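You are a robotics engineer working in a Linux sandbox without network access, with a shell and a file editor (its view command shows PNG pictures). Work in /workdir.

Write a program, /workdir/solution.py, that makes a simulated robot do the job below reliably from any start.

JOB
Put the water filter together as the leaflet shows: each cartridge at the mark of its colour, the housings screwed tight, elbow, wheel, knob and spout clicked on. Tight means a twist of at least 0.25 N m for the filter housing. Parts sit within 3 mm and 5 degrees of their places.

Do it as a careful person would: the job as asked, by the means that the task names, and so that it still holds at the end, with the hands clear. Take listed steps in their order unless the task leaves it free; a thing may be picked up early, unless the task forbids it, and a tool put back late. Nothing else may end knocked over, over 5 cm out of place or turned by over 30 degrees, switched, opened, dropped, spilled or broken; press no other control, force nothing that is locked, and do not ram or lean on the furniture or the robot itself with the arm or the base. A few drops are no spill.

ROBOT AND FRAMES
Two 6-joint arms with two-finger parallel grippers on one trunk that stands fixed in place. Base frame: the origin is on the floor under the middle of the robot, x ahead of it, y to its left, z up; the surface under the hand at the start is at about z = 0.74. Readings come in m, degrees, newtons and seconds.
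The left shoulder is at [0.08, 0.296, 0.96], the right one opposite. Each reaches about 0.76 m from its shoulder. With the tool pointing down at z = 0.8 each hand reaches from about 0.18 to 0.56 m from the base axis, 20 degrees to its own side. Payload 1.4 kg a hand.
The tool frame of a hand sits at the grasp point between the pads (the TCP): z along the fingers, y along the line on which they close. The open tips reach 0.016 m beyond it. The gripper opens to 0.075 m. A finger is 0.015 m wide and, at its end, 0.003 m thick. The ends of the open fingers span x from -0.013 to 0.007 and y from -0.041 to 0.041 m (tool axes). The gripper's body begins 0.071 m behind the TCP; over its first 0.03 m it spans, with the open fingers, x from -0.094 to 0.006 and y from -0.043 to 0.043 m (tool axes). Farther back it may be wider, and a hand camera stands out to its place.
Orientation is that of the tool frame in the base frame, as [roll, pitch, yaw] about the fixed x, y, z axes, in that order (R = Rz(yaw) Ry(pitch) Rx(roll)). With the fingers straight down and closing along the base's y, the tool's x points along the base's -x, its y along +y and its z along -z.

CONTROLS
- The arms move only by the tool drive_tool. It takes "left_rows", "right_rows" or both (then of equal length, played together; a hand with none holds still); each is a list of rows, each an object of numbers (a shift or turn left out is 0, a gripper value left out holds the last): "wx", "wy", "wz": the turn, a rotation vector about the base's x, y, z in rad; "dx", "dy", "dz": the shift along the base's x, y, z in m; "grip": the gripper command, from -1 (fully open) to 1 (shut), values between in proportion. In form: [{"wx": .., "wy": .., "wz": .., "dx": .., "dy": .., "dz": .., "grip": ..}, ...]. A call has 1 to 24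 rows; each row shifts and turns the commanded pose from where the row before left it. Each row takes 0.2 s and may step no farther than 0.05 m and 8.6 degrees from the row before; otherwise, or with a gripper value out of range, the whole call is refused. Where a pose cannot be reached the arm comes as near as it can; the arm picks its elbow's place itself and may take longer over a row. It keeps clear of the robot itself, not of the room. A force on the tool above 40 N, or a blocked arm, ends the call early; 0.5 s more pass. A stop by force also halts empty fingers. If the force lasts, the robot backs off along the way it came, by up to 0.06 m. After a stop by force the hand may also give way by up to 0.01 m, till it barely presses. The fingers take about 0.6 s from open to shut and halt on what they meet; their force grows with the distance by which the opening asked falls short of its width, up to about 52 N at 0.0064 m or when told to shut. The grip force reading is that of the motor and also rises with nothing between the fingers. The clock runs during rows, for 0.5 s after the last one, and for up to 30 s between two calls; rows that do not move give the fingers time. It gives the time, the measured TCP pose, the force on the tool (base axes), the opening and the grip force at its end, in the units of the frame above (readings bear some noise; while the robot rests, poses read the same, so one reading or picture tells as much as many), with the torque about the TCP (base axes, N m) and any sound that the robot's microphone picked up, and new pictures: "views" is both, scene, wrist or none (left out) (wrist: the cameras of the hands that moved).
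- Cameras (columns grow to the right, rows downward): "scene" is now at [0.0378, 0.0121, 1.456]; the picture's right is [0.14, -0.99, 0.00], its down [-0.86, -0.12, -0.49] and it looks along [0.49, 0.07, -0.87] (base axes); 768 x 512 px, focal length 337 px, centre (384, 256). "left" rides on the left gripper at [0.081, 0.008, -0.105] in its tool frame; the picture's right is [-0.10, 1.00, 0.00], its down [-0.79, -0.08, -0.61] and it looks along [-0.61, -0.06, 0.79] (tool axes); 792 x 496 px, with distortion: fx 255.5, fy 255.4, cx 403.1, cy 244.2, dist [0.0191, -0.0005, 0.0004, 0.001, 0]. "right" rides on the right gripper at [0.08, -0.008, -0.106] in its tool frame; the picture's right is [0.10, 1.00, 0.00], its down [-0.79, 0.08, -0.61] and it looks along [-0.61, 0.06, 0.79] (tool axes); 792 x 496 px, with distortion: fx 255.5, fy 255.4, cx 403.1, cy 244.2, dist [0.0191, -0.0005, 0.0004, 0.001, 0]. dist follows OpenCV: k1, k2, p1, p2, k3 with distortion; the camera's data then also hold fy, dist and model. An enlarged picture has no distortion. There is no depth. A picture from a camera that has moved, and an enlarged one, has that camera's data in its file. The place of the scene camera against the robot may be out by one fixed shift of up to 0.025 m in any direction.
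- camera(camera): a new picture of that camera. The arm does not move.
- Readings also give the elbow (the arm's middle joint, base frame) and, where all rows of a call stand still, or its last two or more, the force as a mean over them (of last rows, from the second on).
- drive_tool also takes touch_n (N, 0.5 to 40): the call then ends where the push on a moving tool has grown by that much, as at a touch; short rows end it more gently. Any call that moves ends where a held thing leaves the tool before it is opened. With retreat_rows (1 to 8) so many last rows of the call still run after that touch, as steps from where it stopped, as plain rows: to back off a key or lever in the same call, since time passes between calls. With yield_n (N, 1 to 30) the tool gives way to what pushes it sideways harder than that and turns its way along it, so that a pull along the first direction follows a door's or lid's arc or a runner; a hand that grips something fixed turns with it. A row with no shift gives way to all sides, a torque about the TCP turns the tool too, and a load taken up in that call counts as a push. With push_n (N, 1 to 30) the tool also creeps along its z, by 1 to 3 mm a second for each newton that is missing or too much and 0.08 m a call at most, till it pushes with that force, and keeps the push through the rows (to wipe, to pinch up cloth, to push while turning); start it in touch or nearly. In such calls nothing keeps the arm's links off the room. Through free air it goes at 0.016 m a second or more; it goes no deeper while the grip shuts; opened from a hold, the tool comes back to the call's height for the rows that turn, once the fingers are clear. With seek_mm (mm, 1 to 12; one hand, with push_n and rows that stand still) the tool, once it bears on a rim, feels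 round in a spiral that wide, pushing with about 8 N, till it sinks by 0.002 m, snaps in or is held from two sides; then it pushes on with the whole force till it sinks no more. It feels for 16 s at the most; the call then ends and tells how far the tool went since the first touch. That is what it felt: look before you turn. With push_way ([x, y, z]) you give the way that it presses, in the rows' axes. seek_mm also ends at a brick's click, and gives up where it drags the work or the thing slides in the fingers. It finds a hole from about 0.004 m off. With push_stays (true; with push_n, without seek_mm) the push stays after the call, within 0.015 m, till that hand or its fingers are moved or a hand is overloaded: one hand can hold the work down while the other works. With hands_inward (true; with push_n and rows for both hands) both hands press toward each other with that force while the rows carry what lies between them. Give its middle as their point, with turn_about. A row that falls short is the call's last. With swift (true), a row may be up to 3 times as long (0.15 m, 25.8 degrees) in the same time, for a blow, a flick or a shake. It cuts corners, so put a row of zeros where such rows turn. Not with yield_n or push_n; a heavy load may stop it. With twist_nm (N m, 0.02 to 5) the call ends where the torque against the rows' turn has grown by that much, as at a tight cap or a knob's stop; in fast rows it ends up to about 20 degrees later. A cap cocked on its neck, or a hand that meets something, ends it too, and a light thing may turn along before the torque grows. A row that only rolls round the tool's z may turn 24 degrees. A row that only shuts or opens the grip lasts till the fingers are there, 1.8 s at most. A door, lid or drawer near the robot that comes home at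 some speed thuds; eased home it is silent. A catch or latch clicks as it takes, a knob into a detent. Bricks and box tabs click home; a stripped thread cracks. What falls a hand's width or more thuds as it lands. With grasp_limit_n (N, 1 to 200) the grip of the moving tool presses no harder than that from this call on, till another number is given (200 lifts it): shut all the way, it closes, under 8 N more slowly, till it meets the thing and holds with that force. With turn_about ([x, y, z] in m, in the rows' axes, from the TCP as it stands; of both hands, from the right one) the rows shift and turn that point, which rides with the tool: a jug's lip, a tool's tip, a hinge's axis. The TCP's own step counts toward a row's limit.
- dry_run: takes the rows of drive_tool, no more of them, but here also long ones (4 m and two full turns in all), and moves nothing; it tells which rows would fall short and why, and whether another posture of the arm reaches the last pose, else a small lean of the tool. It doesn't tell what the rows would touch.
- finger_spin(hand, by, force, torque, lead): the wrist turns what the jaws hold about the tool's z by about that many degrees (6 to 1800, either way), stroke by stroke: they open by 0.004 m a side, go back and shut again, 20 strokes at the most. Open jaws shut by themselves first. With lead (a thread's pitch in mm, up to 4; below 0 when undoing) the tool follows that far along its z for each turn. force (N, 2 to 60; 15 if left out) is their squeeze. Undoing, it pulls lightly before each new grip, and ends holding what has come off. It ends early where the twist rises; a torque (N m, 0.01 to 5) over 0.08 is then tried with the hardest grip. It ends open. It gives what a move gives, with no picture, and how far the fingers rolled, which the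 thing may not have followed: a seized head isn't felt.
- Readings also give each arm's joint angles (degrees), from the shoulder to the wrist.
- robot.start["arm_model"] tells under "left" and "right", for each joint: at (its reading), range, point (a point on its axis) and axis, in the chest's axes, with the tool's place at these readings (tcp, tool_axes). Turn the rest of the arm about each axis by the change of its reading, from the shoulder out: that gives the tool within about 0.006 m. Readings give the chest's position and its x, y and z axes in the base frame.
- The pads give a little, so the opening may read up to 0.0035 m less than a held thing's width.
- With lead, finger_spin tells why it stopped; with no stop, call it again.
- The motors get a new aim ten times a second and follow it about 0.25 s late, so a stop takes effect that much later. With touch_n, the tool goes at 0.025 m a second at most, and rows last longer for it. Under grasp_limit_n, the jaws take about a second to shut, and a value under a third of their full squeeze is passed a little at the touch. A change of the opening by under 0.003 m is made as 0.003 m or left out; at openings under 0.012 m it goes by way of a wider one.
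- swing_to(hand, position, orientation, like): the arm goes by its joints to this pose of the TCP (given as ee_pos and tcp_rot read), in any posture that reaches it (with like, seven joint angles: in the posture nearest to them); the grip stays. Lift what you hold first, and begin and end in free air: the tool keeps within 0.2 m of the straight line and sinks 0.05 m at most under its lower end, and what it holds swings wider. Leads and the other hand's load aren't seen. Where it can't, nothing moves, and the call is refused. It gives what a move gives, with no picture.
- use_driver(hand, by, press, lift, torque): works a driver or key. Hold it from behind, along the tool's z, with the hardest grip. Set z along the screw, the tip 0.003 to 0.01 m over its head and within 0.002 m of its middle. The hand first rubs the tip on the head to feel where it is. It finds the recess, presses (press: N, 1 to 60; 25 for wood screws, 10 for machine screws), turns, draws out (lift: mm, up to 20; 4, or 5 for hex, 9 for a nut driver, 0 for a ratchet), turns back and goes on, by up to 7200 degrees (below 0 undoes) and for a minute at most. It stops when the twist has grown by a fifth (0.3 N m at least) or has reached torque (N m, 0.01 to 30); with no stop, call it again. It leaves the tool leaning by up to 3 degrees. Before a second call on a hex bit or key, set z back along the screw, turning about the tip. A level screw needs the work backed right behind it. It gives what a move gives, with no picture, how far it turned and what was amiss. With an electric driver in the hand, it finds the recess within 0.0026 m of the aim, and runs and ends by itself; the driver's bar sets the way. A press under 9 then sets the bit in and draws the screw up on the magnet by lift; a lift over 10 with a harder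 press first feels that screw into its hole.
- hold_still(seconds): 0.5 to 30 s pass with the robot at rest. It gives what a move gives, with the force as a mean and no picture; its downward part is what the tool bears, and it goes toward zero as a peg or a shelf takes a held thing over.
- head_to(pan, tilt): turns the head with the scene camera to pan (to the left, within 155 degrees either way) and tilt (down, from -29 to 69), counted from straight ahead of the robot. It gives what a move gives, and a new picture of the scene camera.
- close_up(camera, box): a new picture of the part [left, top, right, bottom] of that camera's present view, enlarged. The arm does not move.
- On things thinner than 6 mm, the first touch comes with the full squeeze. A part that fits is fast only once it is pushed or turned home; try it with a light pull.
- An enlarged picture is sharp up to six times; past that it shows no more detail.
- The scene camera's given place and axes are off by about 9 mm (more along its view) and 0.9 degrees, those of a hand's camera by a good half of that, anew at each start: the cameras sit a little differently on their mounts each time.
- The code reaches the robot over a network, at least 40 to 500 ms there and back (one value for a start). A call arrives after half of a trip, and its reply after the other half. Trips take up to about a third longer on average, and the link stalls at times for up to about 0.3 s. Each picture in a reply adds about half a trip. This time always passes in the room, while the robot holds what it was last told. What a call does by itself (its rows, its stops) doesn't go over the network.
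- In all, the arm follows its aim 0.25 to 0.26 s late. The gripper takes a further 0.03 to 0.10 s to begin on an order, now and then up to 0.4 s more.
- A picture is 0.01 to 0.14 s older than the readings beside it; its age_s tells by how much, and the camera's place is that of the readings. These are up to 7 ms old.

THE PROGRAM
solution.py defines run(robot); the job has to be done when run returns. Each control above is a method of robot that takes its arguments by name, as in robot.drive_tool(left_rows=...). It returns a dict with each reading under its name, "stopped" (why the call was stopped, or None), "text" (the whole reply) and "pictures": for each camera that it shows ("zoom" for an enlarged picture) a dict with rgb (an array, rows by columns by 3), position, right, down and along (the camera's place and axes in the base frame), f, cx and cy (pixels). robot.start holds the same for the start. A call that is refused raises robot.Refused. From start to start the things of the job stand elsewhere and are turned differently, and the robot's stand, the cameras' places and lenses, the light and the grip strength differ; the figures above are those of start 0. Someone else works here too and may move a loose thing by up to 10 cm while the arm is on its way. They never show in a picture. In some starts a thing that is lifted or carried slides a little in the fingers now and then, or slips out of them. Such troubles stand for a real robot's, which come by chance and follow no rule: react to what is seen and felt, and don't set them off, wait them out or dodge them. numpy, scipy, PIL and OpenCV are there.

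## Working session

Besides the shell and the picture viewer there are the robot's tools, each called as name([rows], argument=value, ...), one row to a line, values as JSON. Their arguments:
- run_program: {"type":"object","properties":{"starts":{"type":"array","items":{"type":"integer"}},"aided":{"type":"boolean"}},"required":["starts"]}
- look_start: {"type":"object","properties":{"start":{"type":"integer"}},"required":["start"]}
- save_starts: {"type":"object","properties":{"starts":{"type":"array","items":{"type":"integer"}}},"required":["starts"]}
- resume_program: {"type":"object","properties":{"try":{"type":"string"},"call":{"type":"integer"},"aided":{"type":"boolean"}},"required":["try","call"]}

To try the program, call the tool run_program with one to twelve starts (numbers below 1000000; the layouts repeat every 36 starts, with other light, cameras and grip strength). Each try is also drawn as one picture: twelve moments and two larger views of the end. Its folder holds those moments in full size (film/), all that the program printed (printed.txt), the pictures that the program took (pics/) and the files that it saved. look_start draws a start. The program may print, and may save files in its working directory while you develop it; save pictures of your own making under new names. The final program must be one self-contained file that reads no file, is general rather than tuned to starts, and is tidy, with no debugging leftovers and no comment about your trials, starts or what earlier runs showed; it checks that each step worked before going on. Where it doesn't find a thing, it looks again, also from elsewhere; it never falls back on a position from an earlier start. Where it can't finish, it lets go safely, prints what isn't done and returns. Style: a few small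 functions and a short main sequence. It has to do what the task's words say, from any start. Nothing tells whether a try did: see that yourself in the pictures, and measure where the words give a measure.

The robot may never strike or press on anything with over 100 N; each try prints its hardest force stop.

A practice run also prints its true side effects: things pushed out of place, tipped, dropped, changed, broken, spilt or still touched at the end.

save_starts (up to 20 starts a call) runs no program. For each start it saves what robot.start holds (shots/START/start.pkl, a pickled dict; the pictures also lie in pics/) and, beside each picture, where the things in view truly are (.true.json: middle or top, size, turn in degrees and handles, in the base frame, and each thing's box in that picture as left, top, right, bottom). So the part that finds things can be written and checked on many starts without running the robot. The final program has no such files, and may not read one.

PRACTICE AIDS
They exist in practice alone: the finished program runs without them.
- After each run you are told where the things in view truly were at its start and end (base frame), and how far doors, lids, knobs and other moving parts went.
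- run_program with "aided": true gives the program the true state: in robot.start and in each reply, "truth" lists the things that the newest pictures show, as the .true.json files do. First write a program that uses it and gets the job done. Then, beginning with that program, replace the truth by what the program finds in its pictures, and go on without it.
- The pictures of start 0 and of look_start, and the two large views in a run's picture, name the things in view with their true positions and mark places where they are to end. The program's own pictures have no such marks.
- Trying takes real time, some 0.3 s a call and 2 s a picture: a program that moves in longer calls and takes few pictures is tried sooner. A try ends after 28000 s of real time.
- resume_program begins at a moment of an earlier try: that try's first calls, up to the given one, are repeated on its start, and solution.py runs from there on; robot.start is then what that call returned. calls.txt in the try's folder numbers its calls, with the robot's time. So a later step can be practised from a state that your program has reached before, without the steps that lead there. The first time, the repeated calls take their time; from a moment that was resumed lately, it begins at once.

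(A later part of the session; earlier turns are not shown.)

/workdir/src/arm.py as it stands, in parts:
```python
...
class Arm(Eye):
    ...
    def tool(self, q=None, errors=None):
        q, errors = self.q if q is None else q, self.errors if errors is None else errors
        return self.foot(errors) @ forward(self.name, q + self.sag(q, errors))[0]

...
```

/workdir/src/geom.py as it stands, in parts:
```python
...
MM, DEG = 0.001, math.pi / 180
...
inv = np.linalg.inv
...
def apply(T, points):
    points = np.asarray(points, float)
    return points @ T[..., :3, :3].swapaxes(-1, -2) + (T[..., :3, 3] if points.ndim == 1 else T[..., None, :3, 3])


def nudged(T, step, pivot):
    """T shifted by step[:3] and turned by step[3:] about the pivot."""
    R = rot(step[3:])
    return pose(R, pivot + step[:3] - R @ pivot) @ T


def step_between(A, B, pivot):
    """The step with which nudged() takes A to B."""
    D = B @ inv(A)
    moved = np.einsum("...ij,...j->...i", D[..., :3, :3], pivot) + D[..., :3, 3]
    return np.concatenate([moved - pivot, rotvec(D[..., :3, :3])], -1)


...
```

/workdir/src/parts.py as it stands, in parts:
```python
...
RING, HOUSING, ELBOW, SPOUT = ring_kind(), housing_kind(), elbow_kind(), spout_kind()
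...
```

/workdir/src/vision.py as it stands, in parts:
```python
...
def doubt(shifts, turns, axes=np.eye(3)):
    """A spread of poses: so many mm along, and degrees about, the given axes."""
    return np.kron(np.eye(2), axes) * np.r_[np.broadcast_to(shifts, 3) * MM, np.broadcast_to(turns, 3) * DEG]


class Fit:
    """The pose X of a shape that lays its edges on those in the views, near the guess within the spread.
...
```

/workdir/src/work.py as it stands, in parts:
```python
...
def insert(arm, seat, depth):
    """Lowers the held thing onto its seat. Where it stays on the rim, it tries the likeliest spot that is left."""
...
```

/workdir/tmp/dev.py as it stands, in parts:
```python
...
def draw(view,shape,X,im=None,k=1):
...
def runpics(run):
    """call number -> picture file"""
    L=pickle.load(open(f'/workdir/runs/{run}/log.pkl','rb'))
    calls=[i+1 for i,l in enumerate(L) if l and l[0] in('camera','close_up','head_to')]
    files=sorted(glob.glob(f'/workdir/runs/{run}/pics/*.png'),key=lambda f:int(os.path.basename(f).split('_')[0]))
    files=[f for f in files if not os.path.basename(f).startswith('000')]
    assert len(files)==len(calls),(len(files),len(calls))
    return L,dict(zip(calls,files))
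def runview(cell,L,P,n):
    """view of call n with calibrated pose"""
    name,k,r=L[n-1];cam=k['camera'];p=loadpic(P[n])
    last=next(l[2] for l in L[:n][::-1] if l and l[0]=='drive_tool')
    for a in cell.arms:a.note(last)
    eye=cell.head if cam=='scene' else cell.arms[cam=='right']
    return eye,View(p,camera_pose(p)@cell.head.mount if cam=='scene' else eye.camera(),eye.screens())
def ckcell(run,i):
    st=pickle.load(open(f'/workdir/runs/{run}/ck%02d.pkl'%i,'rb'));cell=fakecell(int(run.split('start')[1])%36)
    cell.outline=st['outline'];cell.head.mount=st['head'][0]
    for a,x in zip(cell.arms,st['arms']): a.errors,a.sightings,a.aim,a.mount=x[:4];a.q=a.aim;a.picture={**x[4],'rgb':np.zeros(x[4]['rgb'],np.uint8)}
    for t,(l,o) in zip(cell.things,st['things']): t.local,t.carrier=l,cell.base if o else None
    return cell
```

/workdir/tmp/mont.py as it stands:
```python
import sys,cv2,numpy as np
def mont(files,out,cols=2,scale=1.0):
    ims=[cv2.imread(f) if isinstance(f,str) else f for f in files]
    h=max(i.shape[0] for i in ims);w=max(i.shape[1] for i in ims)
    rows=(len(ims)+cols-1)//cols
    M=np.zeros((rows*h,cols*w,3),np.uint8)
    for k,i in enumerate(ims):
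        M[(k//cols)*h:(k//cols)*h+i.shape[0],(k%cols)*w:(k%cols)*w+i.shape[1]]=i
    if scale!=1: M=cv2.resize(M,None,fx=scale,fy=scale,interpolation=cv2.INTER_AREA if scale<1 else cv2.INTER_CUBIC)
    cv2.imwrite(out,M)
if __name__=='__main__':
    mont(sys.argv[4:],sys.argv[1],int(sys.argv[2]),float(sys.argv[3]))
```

View /workdir/tmp/m.png

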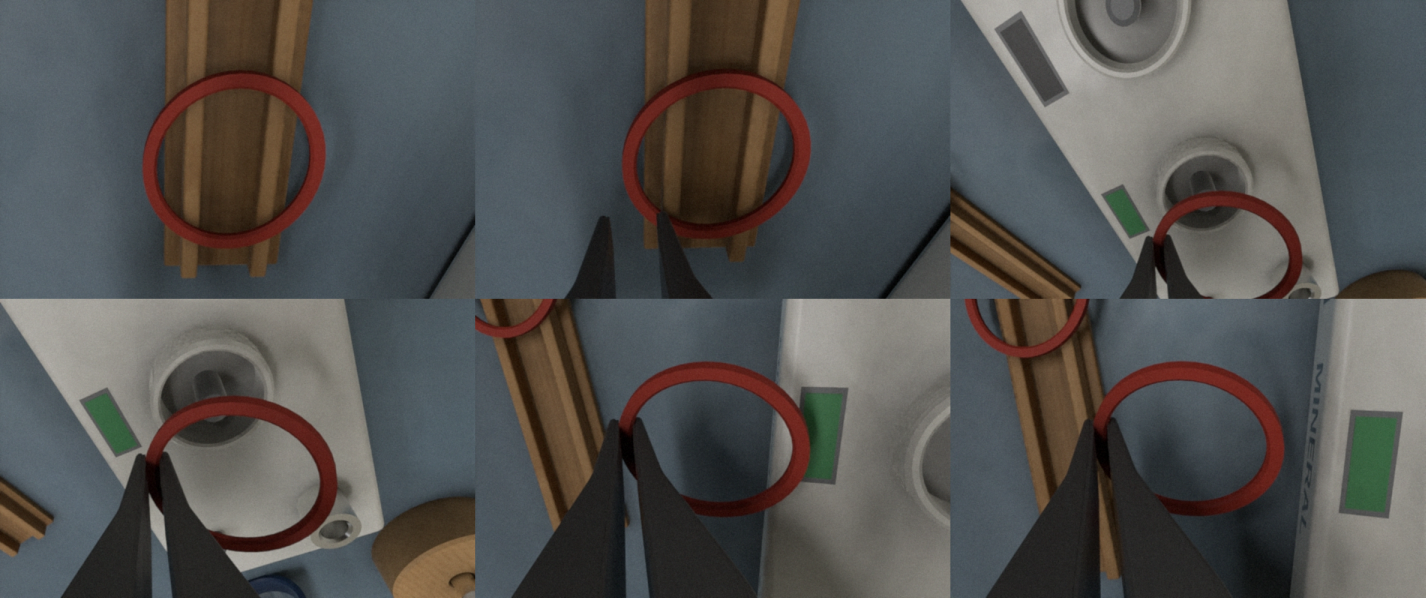

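```bash
cd /workdir && cat > tmp/t110.py <<'E'
import sys
sys.path.insert(0,'/workdir/tmp')
from dev import *
run='040_start504';cell=ckcell(run,0);L,P=runpics(run)
arm,v=runview(cell,L,P,116);T=arm.tool()
way=[w for w in RING.grips if w.at[1]<0 and abs(w.T[2,2]+1)<1e-6 and w.cost==0][0]
X=T@inv(way.T);pad=apply(T,way.pad);axes=T[:3,:3]
ims=[draw(v,RING.shape,X)]
for sp in (doubt((6,0.7,6),(1.5,12,1.5),axes),doubt((6,0.7,6),(6,12,6),axes),doubt((4,2,4),(10,12,10),axes)):
  for swing in (0,-12,12):
    g=nudged(X,np.r_[0,0,0,swing*DEG*axes[:,1]],pad)
    f=Fit(RING.shape,g,[v],pad,sp);s=step_between(X,f.X,pad)
    print(swing,round(f.share,2),f.count,axes.T@s[:3]/MM,axes.T@s[3:]/DEG)
  ims.append(draw(v,RING.shape,f.X))
cv2.imwrite('/workdir/tmp/m.png',np.vstack([np.hstack(ims[:2]),np.hstack(ims[2:])]))
E
python tmp/t110.py; grep -h "gripped ring" runs/0[34]*/log.txt | awk '{print $5}' | sort -n | awk '{printf "%.1f\n",$1}' | uniq -c
```

```text
0 0.24 140 [-5.06 -0.87 -5.76] [-0.82 -6.42  0.47]
-12 0.29 133 [-6.35 -0.27 -6.64] [ -0.52 -16.72   0.33]
12 0.17 137 [-5.34 -0.09 -6.41] [-0.43 -4.11  0.11]
0 0.85 141 [-3.15 -0.02  1.87] [-17.3   -0.67   1.48]
-12 0.5 139 [-2.63 -0.75  1.86] [-12.54  -3.97   6.95]
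12 0.85 142 [-3.46 -0.04  1.83] [-17.26  -0.75   0.84]
0 0.8 141 [-1.65 -0.02  1.72] [-16.69  -0.45   4.9 ]
-12 0.6 136 [-1.9  -0.56  0.98] [-14.36  -2.46   5.86]
12 0.85 141 [-1.45  0.08  1.92] [-17.43  -0.07   5.02]
     29 2.2
     57 2.3
     35 2.4
      8 2.5
      5 2.6
      1 2.7
      1 2.8
      4 2.9
      9 3.0
      2 3.1
      4 3.2
      1 3.3
     11 3.4
      4 3.5
      7 3.6
      5 3.7
      6 3.8
     11 3.9
     11 4.0
      9 4.1
     15 4.2
      8 4.3
      1 4.4
      1 4.6
      1 4.7
```

View /workdir/tmp/m.png

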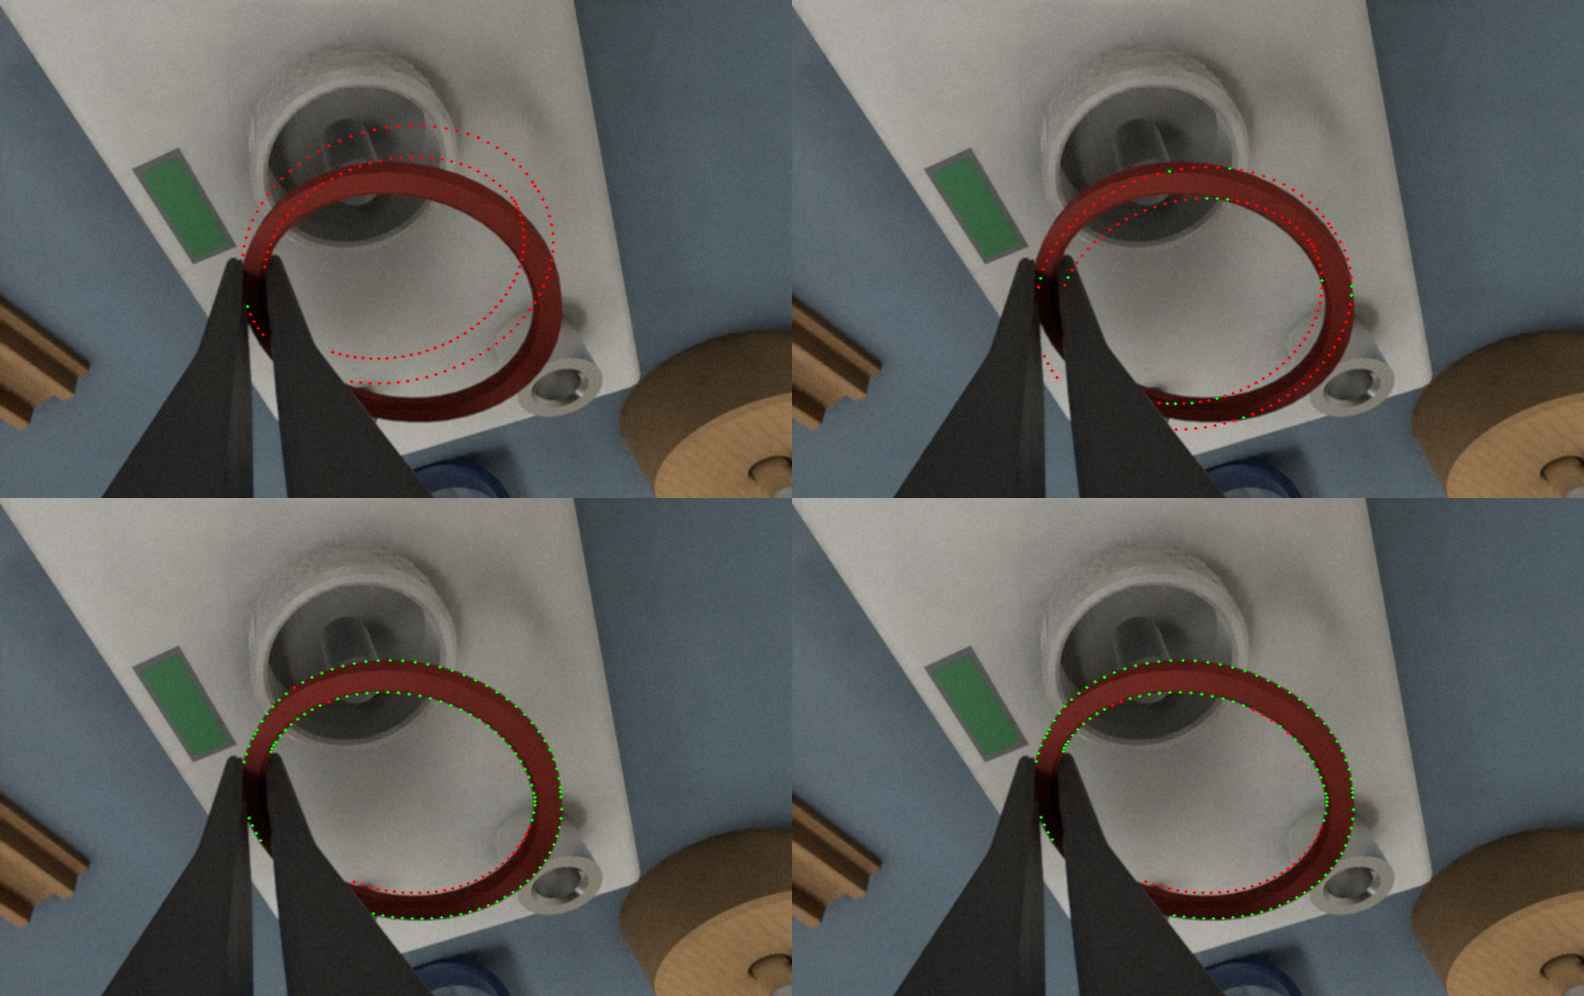

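```bash
cd /workdir && wc -l src/*.py && cat mk.sh && cat src/work.py
```

```text
  197 src/arm.py
  171 src/geom.py
  438 src/job.py
  223 src/parts.py
  224 src/plan.py
  193 src/survey.py
  333 src/vision.py
  307 src/work.py
 2086 total
#!/bin/bash
# mk.sh [exp file]: dev build
cd /workdir; cat src/{geom,vision,parts,arm,survey,plan,work,job}.py $1 exp/devhooks.py > solution.py; python -m py_compile solution.py; python tmp/names.py solution.py; date


# ---------------------------------------------------------------- handling


def close_view(eye, thing):
    return eye.zoom(apply(thing.X, thing.kind.corners), 0.02, 0.2 * MM)


def look(arm, thing, shifts, yaw):
    """Refines a thing's pose, known to so many mm and degrees, with the hand's camera. On its seat it may lean."""
    lean, pivot = (0.7, thing.middle) if thing.carrier is None else (3, thing.X[:3, 3])
    fit = arm.cell.fit(thing, thing.X, [close_view(arm, thing)], doubt(shifts, (lean, lean, yaw)), pivot)
    if fit.share < 0.5 and fit.count >= 25:
        raise Setback(f"the {thing.kind.name} is not where it was")
    thing.put(fit.X, thing.carrier)


def look_in_hand(arm):
    """Refines the pose of what the hand holds, which may have slid in the fingers; gives how much it has changed."""
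    thing, T = arm.held, arm.tool()
    X, view, pad, axes = thing.X, close_view(arm, thing), apply(T, arm.way.pad), T[:3, :3]
    fit = arm.cell.fit(thing, T @ arm.grasp, [view], doubt((1, 0.5, 1), 1, axes), pad)
    for swing in np.radians((0, -25, 25, -50, 50)):
        guess = nudged(T @ arm.grasp, np.r_[0, 0, 0, swing * axes[:, 1]], pad)
        loose = arm.cell.fit(thing, guess, [view], doubt((6, 0.7, 6), (1.5, 12, 1.5), axes), pad)
        if merit(loose) > merit(fit) + (0.2 if thing.kind is SPOUT else 0.08):
            fit, arm.grasp = loose, inv(T) @ loose.X
        if fit.share > 0.6:
            break
    if fit.share < 0.45:
        raise Setback(f"the {thing.kind.name} has shifted in the fingers")
    thing.put(fit.X, arm)
    return norm(apply(fit.X - X, thing.kind.corners)).max()


def look_at_base(arm, seat):
    """Refines the base's pose with the head's camera, and then round a seat with the hand's."""
    cell, base, shares = arm.cell, arm.cell.base, []
    base.put(raised(upright(base.X), TABLE - base.X[2, 3]))
    patch = seat[:3, 3] * (1, 1, 0) + lattice((-0.05, 0.05), (-0.04, 0.04), DECK * MM)
    for eye, points, spread in ((cell.head, BASE.corners, doubt((4, 4, 0.1), (0.05, 0.05, 1.5))), (arm, patch, doubt(1.3, 0.4))):
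        fit = cell.fit(base, base.X, [eye.zoom(apply(base.X, points), 0.02)], spread, apply(base.X, seat[:3, 3]))
        if fit.count >= 40:
            shares.append(fit.share)
            base.put(fit.X if fit.share > 0.6 else base.X)
    if max(shares, default=1) < 0.6:
        raise Setback("the base is not where it was")


def look_round(thing, seat):
    """Views of a thing at its seat from several sides, for one so shiny that a single view can mislead."""
    cell, views, corners = thing.cell, [], apply(thing.X, thing.kind.corners)
    arm, other = sorted(cell.arms, key=lambda arm: (arm.held is thing, norm(FOOT[arm.name] - thing.middle)))
    if other.held is None:
        park(other)
    for q in lookouts(arm, corners, 3, cell.chance):
        with suppress(Setback):
            travel(arm, arm.tool(q))
            views.append(arm.zoom(corners, 0.04))
    park(arm)
    look_at_base(arm, seat)
    return [view.behind(cell.bodies(thing)) for view in views + [cell.head.zoom(corners, 0.04)]]


def match_turn(thing, views, axis, pivot, most):
    """Turns a thing about an axis, by at most so many degrees, as the views show it; gives whether they do so clearly."""
    def turned(angle):
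        return nudged(thing.X, np.r_[0, 0, 0, angle * axis], pivot)

    def fits(angle, turn):
        return [Fit(thing.kind.shape, turned(angle), [view], pivot, doubt(1.8, turn)) for view in views]

    best = max(np.radians(range(-most, most + 1, 2)), key=lambda angle: sum(f.count * (f.share - 0.4) for f in fits(angle, 0.9)))
    clear = [fit for fit in fits(best, 1.5) if merit(fit) > 0.55 and axis @ fit.covariance[3:, 3:] @ axis < (1.2 * DEG) ** 2]
    say('match_turn', 'best %.1f' % (best / DEG), [(round(f.share, 2), f.count, round(float(step_between(thing.X, f.X, pivot)[3:] @ axis) / DEG, 1), round(float(axis @ f.covariance[3:, 3:] @ axis) ** .5 / DEG, 2)) for f in fits(best, 1.5)], true_turn())
    if clear:
        thing.put(turned(np.median([step_between(thing.X, fit.X, pivot)[3:] @ axis for fit in clear])), thing.carrier)
    return bool(clear)


def approach(arm, thing, way):
    """Brings the open fingers round a thing."""
    park(arm.cell.other(arm))
    arm.heard = ""
    travel(arm, above(thing.X @ way.T))
    arm.jaws(way.opening)
    look(arm, thing, (5, 5, 1.2), 5)
    arm.glide(arm.within_reach(above(thing.X @ way.T, 0.03), way.pad))
    look(arm, thing, (1.5, 1.5, 1), 2)
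    T = arm.within_reach(thing.X @ way.T, way.pad)
    arm.glide(T, 0.15)
    arm.settle(T, way.pad, 1.2 * MM, 3)


def grips_it(arm, way):
    return max(way.width - 4.5 * MM, 0.8 * MM) < arm.width < way.width + 3 * MM


def shut(arm, thing, way):
    arm.jaws(0)
    say('gripped', thing.kind.name, arm.width / MM, 'err', apply(inv(thing.X @ way.T) @ arm.tool(), way.pad) / MM - way.pad / MM)
    if not grips_it(arm, way):
        arm.jaws(way.opening)
        raise Setback(f"the fingers missed the {thing.kind.name}")


def take(arm, thing, way):
    """Grips a thing, which the fingers centre between them."""
    approach(arm, thing, way)
    shut(arm, thing, way)
    thing.origin = thing.X
    thing.put(thing.X, arm)
    thing.local = pose(p=(0, -apply(thing.local, way.at)[1], 0)) @ thing.local
    arm.held, arm.way, arm.grasp = thing, way, thing.local
    listen(arm, thing)


def pick(thing, arm, way, T):
    thing.put(T @ inv(way.T))
    take(arm, thing, way)
    T = arm.tool()
    for height in (0.008, 0.02, 0.05):
        arm.glide(raised(T, height), 0.2)
    if not grips_it(arm, way):
        raise Setback(f"the {thing.kind.name} has slipped from the fingers")


def let_go(arm, carrier=None):
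    arm.held.put(arm.held.X, carrier)
    arm.held = None
    withdraw(arm, np.clip(arm.way.width + SLACK, 0.013, arm.way.opening))


def withdraw(arm, opening):
    arm.jaws(opening)
    arm.follow(arm.line(arm.tool(), above(arm.tool(), 0.07)).clip(Q_LOW, Q_HIGH), 0.2)


def holding_at(arm, X, height=0.0):
    """The tool's pose with which the held thing is so high over pose X."""
    return raised(X, height) @ inv(arm.held.local)


def descend(arm, X, clear):
    """Lowers the held thing in short steps towards pose X till it is borne, steering it while it sinks above `clear`."""
    forces, before = [], (arm.held.X - X)[2, 3]
    for height in np.arange(before - 3 * MM, -0.02, -3 * MM):
        arm.glide(holding_at(arm, X, height), 0.1, free=False)
        off = (arm.held.X - X)[:3, 3]
        say('   down %.0f' % (height / MM), off / MM, arm.force)
        if not forces or clear < off[2] < before - MM:
            lag = off[2] - height
            arm.aim = arm.joints(pose(p=0.7 * off * (1, 1, 0)) @ arm.tool(arm.aim))
        forces.append(arm.force[2])
        if forces[-1] > np.median(forces) + 3 or off[2] - height > lag + (5 if off[2] < clear else 7) * MM:
            break
        before = off[2]


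def lean_on(arm, X, *forces):
    """Exerts one force after another with the foot of the held thing where it is, keeping it turned as pose X."""
    arm.press(holding_at(arm, pose(X[:3, :3], arm.held.X[:3, 3])), arm.held.local[:3, 3], *forces)


def coax(arm, X):
    """Works the held thing down to pose X with a light push that circles; gives how high over X it stops sinking."""
    before, height, sway = np.inf, (arm.held.X - X)[2, 3], 1.2 if arm.held.kind is SPOUT else 2.5
    while 2 * MM < height < before - MM:
        lean_on(arm, X, *(sway * rz(2 * circle(16))[..., 0] - 5 * UP), -5 * UP)
        say('   coaxed', (arm.held.X - X)[:3, 3] / MM, arm.force)
        lean_on(arm, X, 0 * UP)
        before, height = height, (arm.held.X - X)[2, 3]
        say('   relaxed', (arm.held.X - X)[:3, 3] / MM, arm.force)
    return height


def bear_down(arm, X, force):
    """Presses the held thing down at pose X, pushing aside no more than it takes to keep the soft arm near its aim."""
    T, foot, forces = holding_at(arm, X), arm.held.local[:3, 3], force * lattice(*[np.linspace(-0.6, 0.6, 49)] * 2, -1)
    aims = arm.straining(T, foot, forces)
    excess = [norm((arm.tool(aims) - T)[:, :3, 3]) - 0.097, 0.5 * (np.abs(aims - arm.joints(T)).max(1) - 10 * DEG), -margin(aims)]
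    arm.press(T, foot, forces[(norm(forces[:, :2]) + 1000 * np.clip(excess, 0, None).sum(0)).argmin()])


def set_down(arm, X):
    """Puts the held thing down at pose X."""
    thing = arm.held
    travel(arm, holding_at(arm, X, 0.045 if thing.kind is SPOUT else 0.025))
    with suppress(Setback):
        look_in_hand(arm)
    descend(arm, X, 4 * MM)
    lean_on(arm, X, 0 * UP)
    if (thing.X - X)[2, 3] > 0.015:
        raise Setback(f"something is in the way of the {thing.kind.name}")
    let_go(arm)
    thing.put(pose(X[:3, :3], np.r_[thing.X[:2, 3], X[2, 3]]))
    look(arm, thing, (2, 2, 1.2), 4)


def fetch(thing, seat, depth):
    """Brings a thing over its seat; gives the arm, and the seat turned as the thing is."""
    plan = Plan(thing, seat, depth + 0.012)
    for _ in range(7):
        if not isinstance(thing.carrier, Arm):
            choice = plan.take()
            say('take', thing.kind.name, choice[0].name, desc(choice[2]), choice[1].at / MM)
            pick(thing, *choice)
        arm = thing.carrier
        final, X = plan.bring(arm)
        say('bring', final, desc(holding_at(arm, X)), X[:3, 3])
        if not final:
            set_down(arm, X)
            continue
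        turned = inv(thing.cell.base.X) @ X
        travel(arm, holding_at(arm, X, depth + 0.025))
        look_at_base(arm, seat)
        if look_in_hand(arm) < 4 * MM:
            return arm, pose(rz(bearing(turned[:3, 0])), seat[:3, 3])
    raise Setback(f"the {thing.kind.name} could not be brought to its place")


def line_up(arm, seat, height):
    """Brings the held thing to a height over its seat, and sees anew where both are."""
    arm.glide(holding_at(arm, arm.cell.base.X @ seat, height))
    look_at_base(arm, seat)
    look_in_hand(arm)
    state(arm, arm.held, seat, 'lined up')


def hover(arm, seat, height):
    """Holds the held thing just over its seat, at a height."""
    line_up(arm, seat, height + 2 * MM)
    arm.settle(holding_at(arm, arm.cell.base.X @ seat, height), arm.held.local[:3, 3], vertical=0.3)
    state(arm, arm.held, seat, 'hovers')


def insert(arm, seat, depth):
    """Lowers the held thing onto its seat. Where it stays on the rim, it tries the likeliest spot that is left."""
    def catches(aims):
        return np.exp(-(norm(spots - aims[..., None, :]) / (1.5 * MM)) ** 2)

    thing, spots = arm.held, lattice(*[np.linspace(-6, 6, 25) * MM] * 2, 0)
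    # The jaws centre the thing and the camera sees it best along the line on which they close.
    across = arm.tool()[:3, 1]
    odds = np.exp(-norm(spots + np.outer(spots @ across, across)) / (2.6 * MM))
    for _ in range(10):
        if thing.kind is SPOUT:
            match_turn(thing, look_round(thing, seat), arm.tool()[:3, 1], apply(arm.tool(), arm.way.pad), 20)
            arm.glide(holding_at(arm, arm.cell.base.X @ seat, depth + 0.015))
            say('trued', true_turn())
        aside = spots[(catches(spots) @ odds).argmax()]
        X = pose(p=aside) @ arm.cell.base.X @ seat
        descend(arm, X, depth)
        if coax(arm, X) < depth / 2 and norm((thing.X - X)[:2, 3]) < 8 * MM:
            return
        odds *= 1 - 0.9 * catches(aside)
        line_up(arm, seat, depth + 0.022)
    raise Setback(f"the {thing.kind.name} does not go on")


def push_home(arm, seat, limit):
    """Presses the held thing onto its seat harder and harder, till it clicks or the force has reached the limit.

    If it pops off again as the hand eases, it is pressed on anew, and the hand eases less.
    """
    thing, X = arm.held, arm.cell.base.X @ seat
    for left_over in (0.5, 1.5, 2.5):
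        for force in np.arange(7, limit + 1, 1.5):
            with suppress(Setback):
                bear_down(arm, X, force)
            state(arm, arm.held, seat, 'press %.1f' % force)
            listen(arm, thing)
            if thing.fast or not grips_it(arm, arm.way):
                break
        for force in (4, left_over):
            lean_on(arm, thing.X, -force * UP)
        state(arm, arm.held, seat, 'relaxed')
        clicked = thing.fast
        listen(arm, thing)
        if thing.fast or not clicked:
            break


def listen(arm, thing):
    """Notes whether a thing has last clicked on or popped off."""
    on, off, arm.heard = arm.heard.rfind("snap"), arm.heard.rfind("pop"), ""
    thing.fast = thing.fast if on == off else on > off


def measure(arm, thing, seat):
    """How far a thing on the base is from its seat, as a shift and a turn in the base's axes."""
    look_at_base(arm, seat)
    look(arm, thing, (1, 1, 2.5), 1)
    state(arm, thing, seat, 'measured')
    return step_between(seat, thing.local, seat[:3, 3])


def wind(arm, thing, way, start, end, pace, down=0.0, **options):
    """Turns the hand about the axis of a thing on its seat, pressing down."""
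    q = arm.joints(thing.X @ pose(rz(np.linspace(start, end, 16))) @ way.T)
    return arm.follow(q + torques(arm.name, q, -down * UP, way.pad) / STIFFNESS, pace, free=not down, **options)


def twist(arm, thing):
    """The torque with which a thing resists being turned clockwise."""
    return (arm.torque + np.cross((arm.tool() - thing.X)[:3, 3], arm.force))[2]
```

```bash
cd /workdir && cat src/job.py
```

```text
# ---------------------------------------------------------------- keeping track of things

CLUTTER = Shape(box((150, 900), (-800, 800), (0, 920))), np.eye(4)
GAZE = 0, 53


def unknown(cell):
    return [thing for thing in cell.things if thing.local is None]


def clear_view(cell):
    for arm in cell.arms:
        if arm.held is None:
            park(arm, CLUTTER)


def survey(cell):
    """Finds the things whose places are not known: with the head turned three ways, and then with the hands."""
    for gaze in (GAZE, (22, 50), (-22, 50)):
        if unknown(cell):
            cell.head.turn(*gaze)
            view = cell.head.whole()
            cell.outline = table_top(view) if cell.outline is None else cell.outline
        for thing in unknown(cell):
            cell.find(thing, cell.head, view)
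            if thing is cell.base and thing.local is not None and not cell.head.level_known:
                thing.put(cell.head.level(thing.X))
                view = cell.head.whole()
                cell.outline = table_top(view)
    cell.head.turn(*GAZE)
    for arm, (y, heading) in itertools.product(cell.arms, ((0.55, -0.3), (0.12, 0.2))):
        if unknown(cell) and arm.sightings and arm.held is None:
            travel(arm, pose(tool_axes(heading * SIDE[arm.name], 0.25), (0.36, y * SIDE[arm.name], 1.0)), CLUTTER)
            view = arm.whole()
            for thing in unknown(cell):
                cell.find(thing, arm, view)
            park(arm, CLUTTER)


def strayed(thing):
    """Whether the head's camera shows that a loose thing has gone. One that has only shifted is followed."""
    cell = thing.cell
    if thing.local is None or thing.fast or thing is cell.leaflet or isinstance(thing.carrier, Arm):
        return False
    for shifts, yaw in [(3, 3)] + [(35, 10), (3, 3)] * (thing is cell.base):
        view = cell.head.zoom(apply(thing.X, thing.kind.corners), 0.01 + 3 * shifts * MM)
        fit = cell.fit(thing, thing.X, [view], doubt((shifts, shifts, 3 if thing.carrier else 1), (0.5, 0.5, yaw)))
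        if merit(fit) > 0.55 and norm(apply(fit.X - thing.X, thing.kind.middle)) + 0.1 * angle_between(fit.X[:3, 0], thing.X[:3, 0]) > 4 * MM:
            say('shifted', thing.kind.name, (fit.X - thing.X)[:3, 3] / MM)
            thing.put(fit.X, thing.carrier)
        if fit.count < 25 or shifts == 3 and fit.share > (0.7 if thing is cell.base else 0.45):
            return False
    return True


def review(cell, *wanted):
    """Checks that the loose things are where they were, and looks for those that have gone or are wanted."""
    gone = [thing for thing in cell.things if strayed(thing)]
    if gone or any(thing.local is None for thing in wanted):
        clear_view(cell)
        former = {thing: (thing.local, thing.carrier) for thing in gone if strayed(thing)}
        say('gone', [thing.kind.name for thing in gone], [thing.kind.name for thing in former], [thing.kind.name for thing in unknown(cell)])
        for thing in former:
            thing.forget()
        survey(cell)
        for thing, (local, carrier) in former.items():
            if thing.local is None:
                thing.local, thing.carrier = local, carrier
            elif thing is cell.base and local[:3, 0] @ thing.X[:3, 0] < 0:
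                thing.put(thing.X @ pose(rz(math.pi)))
    for thing in wanted:
        if thing.local is None:
            raise Setback(f"the {thing.kind.name} is nowhere to be seen")


def calibrate(arm):
    """Learns where the fingers are in the hand's camera, and where that camera truly is as the arm moves."""
    cell = arm.cell
    clear_view(cell)
    review(cell, cell.base)
    X, T, arm.sightings = cell.base.X, arm.tool(), []
    view = arm.zoom(apply(T, lattice((-0.03, 0.005), (-0.055, 0.055), (-0.03, 0.016))), 0.015)
    view = View(view.picture, inv(T) @ view.T)
    fit = Fit(finger_shape(arm.width / MM), np.eye(4), [view], np.zeros(3), doubt(5, 0.4))
    if fit.share > 0.6:
        arm.sight(fit, np.eye(4), view.T, doubt(0.2, 1), True)
    marks = apply(X, lattice((-0.17, -0.1, -0.015, 0.07, 0.16), (-0.04, 0.03), DECK * MM))
    stops = lookouts(arm, marks, 8, cell.chance)
    for i in range(len(stops)):
        travel(arm, arm.tool(stops.pop(0 if i == 0 else norm(stops - arm.q).argmin())))
        view = arm.zoom(marks, 0.04)
        spread = doubt(*[(14, 3), (14, 3), (10, 2.5), (7, 1.5), (5, 1)][min(len(arm.sightings), 4)])
        fit = Fit(BASE.shape, X, [view.behind(cell.bodies(cell.base))], view.eye + 0.12 * view.T[:3, 2], spread)
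        if fit.share > 0.6:
            arm.sight(fit, X, view.T, doubt(0.4, 0.1))
    park(arm)
    if len(arm.sightings) < 5 or strayed(cell.base) or (cell.base.X != X).any():
        raise Setback(f"the {arm.name} arm could not be calibrated on the base")


def read_marks(cell):
    """Puts the cartridges in the order of the marks of their colours."""
    marks = np.array([lattice((x - 8, x, x + 8), -46, DECK) for x in NECKS]) * MM
    view = cell.head.zoom(apply(cell.base.X, marks.reshape(-1, 3)), 0.04)
    mark, deck = [np.median(sample(view.log, view.pixels(apply(cell.base.X, marks + (x, 0, 0)))), 1) for x in (0, 0.035)]
    tint = (mark - deck) @ TINT + WHITE
    say('marks', tint.round(2).tolist())
    cell.cartridges = min(itertools.permutations(cell.cartridges), key=lambda order: norm(tint - [c.kind.colour for c in order]).sum())


def back_off(arm, empty):
    """Lifts a hand clear of its work; to empty it, puts down on the table what it still holds."""
    if arm.held is not None:
        arm.jaws(0)
        listen(arm, arm.held)
        if not grips_it(arm, arm.way):
            arm.held.forget()
            arm.held = None
        elif arm.held.fast:
            let_go(arm, arm.cell.base)
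    if arm.held is None and arm.squeeze > 5:
        arm.jaws(arm.width + 0.012)
    for _ in range(5):
        T = raised(arm.tool(), 0.025)
        if clearance(arm, arm.q[None], arm.width, obstacles(arm), load_of(arm))[0] > 0.025 or margin(arm.joints(T)) < 0:
            break
        arm.glide(T)
    if empty and arm.held is not None:
        set_down(arm, Plan(arm.held, arm.held.seat, 0.02).bring(arm, aside=True)[1])


def stand_back(cell, empty=True):
    for arm in cell.arms:
        back_off(arm, empty)
    clear_view(cell)


def persist(cell, task, *args):
    """Does a task, backing off and starting anew after each setback, for a number of times."""
    for arm in cell.arms:
        arm.mishaps = []
    for left in range(6, -1, -1):
        try:
            if left < 6:
                stand_back(cell, empty=left % 2 == 0)
            return task(*args)
        except (Setback, cell.robot.Refused, ValueError, cv2.error) as trouble:
            say('SETBACK', repr(trouble), [f.name for f in traceback.extract_tb(trouble.__traceback__)])
            snap_whole(*cell.arms, cell.head)
            for arm in cell.arms:
                arm.mishaps.append(arm.tool())
            if not left:
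                raise Setback(trouble)


# ---------------------------------------------------------------- the leaflet's steps

PITCH, TIGHT = 3 * MM, 0.4


def inspect(arm, ring, seat):
    """Sees how a ring has landed round its neck: flat, on the rim, or hanging from it."""
    base, ring.local = arm.cell.base, raised(seat, 0.008)
    look_at_base(arm, seat)
    view = close_view(arm, ring)
    guesses = [seat, raised(seat, 0.016), *seat @ pose(rz(circle(6))) @ shift(0, 0, 9) @ pose(rx(14 * DEG))]
    fit = max((arm.cell.fit(ring, base.X @ X, [view], doubt(2, 4)) for X in guesses), key=merit)
    report(fit, 'inspect')
    if fit.share < 0.5:
        raise Setback("the ring is not round its neck")
    ring.put(fit.X, base)
    state(arm, ring, seat, 'inspected')
    ring.fast = (ring.local - seat)[2, 3] < 3 * MM and ring.local[2, 2] > math.cos(4.5 * DEG)


def push_down(ring, seat):
    """Wipes a hanging ring's high side outwards off the neck's rim with the shut fingers; gives the arm."""
    base, (normal, middle) = ring.cell.base, ring.local[:3, 2:].T
    out = unit((seat[:3, 3] - middle - 0.01 * normal) * (1, 1, 0))
    high = middle + 0.028 * unit(out - normal * (normal @ out)) + 3.5 * MM * normal
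    spot = copy.copy(ring)
    spot.local = pose(p=high + 5 * MM * UP)
    arm, way = best_hold(spot, TOUCHES)
    say('push down', arm.name, desc(spot.X @ way.T), out, (high - seat[:3, 3]) / MM)
    park(arm.cell.other(arm))
    travel(arm, above(spot.X @ way.T))
    arm.jaws(0)
    look_at_base(arm, seat)
    over, down, outside = base.X @ pose(spot.local[:3, :3], [spot.local[:3, 3], high - 5 * MM * UP, seat[:3, 3] + 0.029 * out + 0.009 * UP]) @ way.T
    arm.settle(over, way.pad)
    snap(arm, ring.middle, 'push', 0.05)
    for T in (down, outside):
        arm.glide(T, 0.1, free=False)
        say('pushed', apply(arm.tool() - T, way.pad) / MM, arm.force)
        snap(arm, ring.middle, 'pushed', 0.05)
    arm.glide(pose(p=(over - outside)[:3, 3] * UP) @ outside)
    withdraw(arm, 0.013)
    return arm


def lay(ring, seat):
    """Lets a ring drop over its neck from just above it, and pushes it down if it hangs."""
    if ring.carrier is not ring.cell.base:
        arm, over = fetch(ring, raised(seat, 0.02), 0.004)
        fingertips = -apply(inv(ring.local), PROBES)[:, 2].min()
        hover(arm, over, max(0, fingertips - 3 * MM))
        let_go(arm, ring.cell.base)
        inspect(arm, ring, seat)
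    for _ in range(3):
        if not ring.fast:
            inspect(push_down(ring, seat), ring, seat)
    if not ring.fast:
        raise Setback("the ring hangs on its neck")
    ring.local = seat


def stand(housing, seat):
    """Lowers a housing over its cartridge till it rests on the thread."""
    base = housing.cell.base
    arm, resting = fetch(housing, raised(seat, 0.0125), 0.08)
    hover(arm, resting, 0.084)
    if arm.glide(holding_at(arm, base.X @ resting, 0.03), touch_n=15):
        raise Setback("the housing has met something on its way down")
    line_up(arm, resting, 0.024)
    descend(arm, base.X @ resting, 0.008)
    if coax(arm, base.X @ resting) > 0.011:
        raise Setback("the housing does not go down to its neck")
    let_go(arm, base)
    housing.local = resting


def turn_down(arm, housing, way, angle, pace):
    """One stroke at a housing's cap; gives the twist with which it has ended."""
    def turned():
        return bearing((inv(housing.X) @ arm.tool() @ inv(way.T))[:3, 0])

    shut(arm, housing, way)
    resists = wind(arm, housing, way, 0, angle, pace, 3, twist_nm=0.3)
    say('   turned %.0f' % (turned() / DEG), 'torque %.2f' % twist(arm, housing), resists, step_between(housing.X @ pose(rz(turned())) @ way.T, arm.tool(), apply(arm.tool(), way.pad)) / np.repeat((MM, DEG), 3), arm.force, arm.torque)
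    at = turned()
    for _ in range(8 if resists else 0):
        if twist(arm, housing) < 1.25 * TIGHT and at > angle - 8 * DEG:
            wind(arm, housing, way, at, at - 2.5 * DEG, 0.3, 3)
            at -= 2.5 * DEG
            say('   step %.1f %.1f' % (at / DEG, turned() / DEG), 'torque %.2f' % twist(arm, housing), arm.force, arm.torque)
    reached = twist(arm, housing)
    arm.press(arm.tool(), way.pad, np.zeros(3))
    arm.jaws(way.opening)
    wind(arm, housing, way, turned(), 0, 1)
    return reached


def screw(housing, seat):
    """Stands a housing on its neck and turns it by its cap, stroke by stroke, till it is down and tight."""
    if housing.carrier is not housing.cell.base:
        stand(housing, seat)
    housing.local = raised(seat, (housing.local - seat)[2, 3])
    arm, way, angle = stroke(housing, CAP_GRIPS, -120 * DEG)
    say('stroke', arm.name, desc(housing.X @ way.T), angle / DEG)
    approach(arm, housing, way)
    tight = False
    for count in range(int(-6 * 360 * DEG / angle)):
        if count % 3 == 0 or tight:
            height = measure(arm, housing, seat)[2]
        housing.local = raised(seat, max(height, 4 * MM))
        if tight:
            break
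        arm.settle(housing.X @ way.T, way.pad, 2 * MM, 2)
        tight = turn_down(arm, housing, way, angle, 1 if height > 6.5 * MM else 0.5) >= TIGHT
        height += PITCH * angle / (2 * math.pi)
    withdraw(arm, way.opening)
    housing.fast = tight and height < 6.5 * MM
    if not housing.fast:
        raise Setback("the housing is not screwed down")


def turn_on(thing, seat):
    """The angle by which a thing is turned on its seat."""
    return bearing((inv(thing.cell.base.X @ seat) @ thing.X)[:3, 0])


def sight(thing, seat):
    """Sees how a part is turned on its seat; gives whether it was seen clearly."""
    seen = match_turn(thing, look_round(thing, seat), UP, thing.X[:3, 3], 24)
    say('sight', thing.kind.name, seen, turn_on(thing, seat) / DEG, true_turn())
    return seen


def swivel(spout, seat):
    """Turns the spout in its socket till one more hold can set it right; gives the arm and the way for that."""
    for _ in range(7):
        spout.local = leaning(seat, turn_on(spout, seat), 0 if spout.fast else 2)
        if not sight(spout, seat):
            raise Setback("the spout is not in its socket")
        yaw, angles = turn_on(spout, seat), swivels(spout, seat)
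        nearest = angles[(np.abs(wrap(angles - yaw)) + 0.01 * np.abs(angles)).argmin()]
        wrong = nearest + wrap(yaw - nearest)
        if abs(wrong) < 12 * DEG or spout.fast:
            with suppress(Setback):
                return stroke(spout, SPOUT.grips, -wrong)[:2]
        spout.local = seat @ pose(rz(wrong))
        arm, way, angle = stroke(spout, SWIVEL_GRIPS, -wrong - math.copysign(2 * DEG, wrong))
        say('swivel', wrong / DEG, arm.name, desc(spout.X @ way.T), way.at / MM, angle / DEG)
        spout.local = leaning(seat, wrong, 2)
        approach(arm, spout, way)
        shut(arm, spout, way)
        spout.local = seat @ pose(rz(wrong))
        wind(arm, spout, way, 0, angle, 0.5)
        spout.local = seat @ pose(rz(wrong + angle))
        withdraw(arm, way.opening)
        listen(arm, spout)
    raise Setback("the spout does not turn")


def loosen(arm, thing, seat):
    """Twists and rocks a held part that has clicked on askew till it pops off, and eases it up."""
    X, sense = thing.X, -np.sign(turn_on(thing, seat))
    for effort in range(1, 9):
        rock = (thing.kind is SPOUT) * 0.7 * effort * (-1) ** effort * arm.tool()[:3, 1]
        arm.press(holding_at(arm, X @ pose(rz(sense * effort * 1.5 * DEG))), arm.way.pad, 3 * UP + rock)
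        listen(arm, thing)
        state(arm, thing, seat, 'loosen %d' % effort)
        if not thing.fast:
            break
    thing.fast = False
    arm.glide(holding_at(arm, pose(thing.X[:3, :3], X[:3, 3]), 4 * MM), free=False)
    state(arm, thing, seat, 'loose')


def take_again(thing, seat):
    """Grips a part that stands on its seat, and sets it straight; gives the arm."""
    arm, way = swivel(thing, seat) if thing.kind is SPOUT else best_hold(thing, thing.kind.grips)
    say('press grip', arm.name, desc(thing.X @ way.T), way.at / MM)
    take(arm, thing, way)
    if thing.fast:
        loosen(arm, thing, seat)
    look_at_base(arm, seat)
    look_in_hand(arm)
    say('taken again', turn_on(thing, seat) / DEG, true_turn())
    for _ in range(3):
        if thing.kind is SPOUT:
            sight(thing, seat)
        if thing.kind is ELBOW:
            look(arm, thing, (1, 1, 1), 6)
            say('elbow seen', turn_on(thing, seat) / DEG, true_turn())
        straight = thing.kind.round or abs(turn_on(thing, seat)) < 2 * DEG
        arm.glide(holding_at(arm, arm.cell.base.X @ as_turned(thing, seat), (thing.X - arm.cell.base.X @ seat)[2, 3]), free=False)
        say('set straight', turn_on(thing, seat) / DEG, true_turn())
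        if straight:
            break
    return arm


def as_turned(thing, seat):
    """A seat, turned as the thing is if that is round."""
    return seat @ pose(rz(thing.kind.round * turn_on(thing, seat)))


def plug(thing, seat, depth):
    """Puts a part on its pin or in its socket and presses it home: till it clicks, or a cartridge till it is down."""
    base, clicks = thing.cell.base, thing.kind not in CARTRIDGES
    if thing.carrier is not base:
        arm, turned = fetch(thing, seat, depth)
        insert(arm, turned, depth)
        if thing.kind is SPOUT:
            let_go(arm, base)
            thing.local = turned
    if thing.carrier is base:
        arm = take_again(thing, seat)
    seat = as_turned(thing, seat)
    push_home(arm, seat, 31 if clicks else 12)
    let_go(arm, base)
    listen(arm, thing)
    thing.local = seat
    if not clicks:
        off = measure(arm, thing, seat)
        thing.fast = norm(off[:2]) < 3 * MM and off[2] < 2.5 * MM and norm(off[3:5]) < 4.5 * DEG
    if not thing.fast:
        raise Setback(f"the {thing.kind.name} does not sit fast")
    thing.local = seat


def steps(cell):
    """The steps in the leaflet's order: what is done, with which part, and that part's seat on the base."""
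    def leftwards(X):
        return X[1, 3]

    necks = [shift(x, 0, DECK) for x in NECKS]
    order = sorted(range(3), key=lambda i: leftwards(cell.base.X @ necks[i]))
    rings, housings = [sorted(things, key=lambda thing: 0 if thing.local is None else leftwards(thing.X))
                       for things in (cell.rings, cell.housings)]
    return [*[(lay, ring, necks[i]) for ring, i in zip(rings, order)],
            *[(partial(plug, depth=0.024), cell.cartridges[i], necks[i]) for i in order],
            *[(screw, housing, necks[i]) for housing, i in zip(housings[::-1], order[::-1])],
            (partial(plug, depth=0.014), cell.elbow, shift(-170, 28, DECK) @ pose(rz(math.pi))),
            (partial(plug, depth=0.008), cell.wheel, shift(-170, -28, DECK)),
            (partial(plug, depth=0.012), cell.knob, shift(160, -28, DECK)),
            (partial(plug, depth=0.022), cell.spout, shift(160, 30, DECK) @ pose(rz(-math.pi / 2)))]


def sits_right(thing):
    return thing.fast and (thing.kind.round or abs(turn_on(thing, thing.seat)) < 3.5 * DEG)


def mount(step, thing, seat):
    """Does one step, going on from where its part is now: on the table, in a hand or on its seat."""
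    cell = thing.cell
    review(cell, thing)
    thing.seat = seat
    if not thing.fast and not isinstance(thing.carrier, Arm):
        off = inv(cell.base.X @ seat) @ thing.X
        seated = norm(off[:2, 3]) < 4 * MM + 0.15 * thing.kind.radius and off[2, 3] < 0.022 and off[2, 2] > 0.85
        thing.put(thing.X, cell.base if seated else None)
    if not sits_right(thing):
        step(thing, seat)
    if not thing.kind.round:
        sight(thing, seat)
    if not sits_right(thing):
        raise Setback(f"the {thing.kind.name} has clicked on askew")


def run(robot):
    cell = Cell(robot)
    try:
        for arm in cell.arms:
            persist(cell, calibrate, arm)
        persist(cell, survey, cell)
        read_marks(cell)
        for step in steps(cell):
            persist(cell, mount, *step)
    except Setback as trouble:
        print(f"Stopped: {trouble}.")
    with suppress(Setback):
        persist(cell, stand_back, cell)
    undone = [thing.kind.name for thing in cell.things if thing.kind.grips and not sits_right(thing)]
    print("Not mounted: " + ", ".join(undone) if undone else "The water filter is put together.")
```

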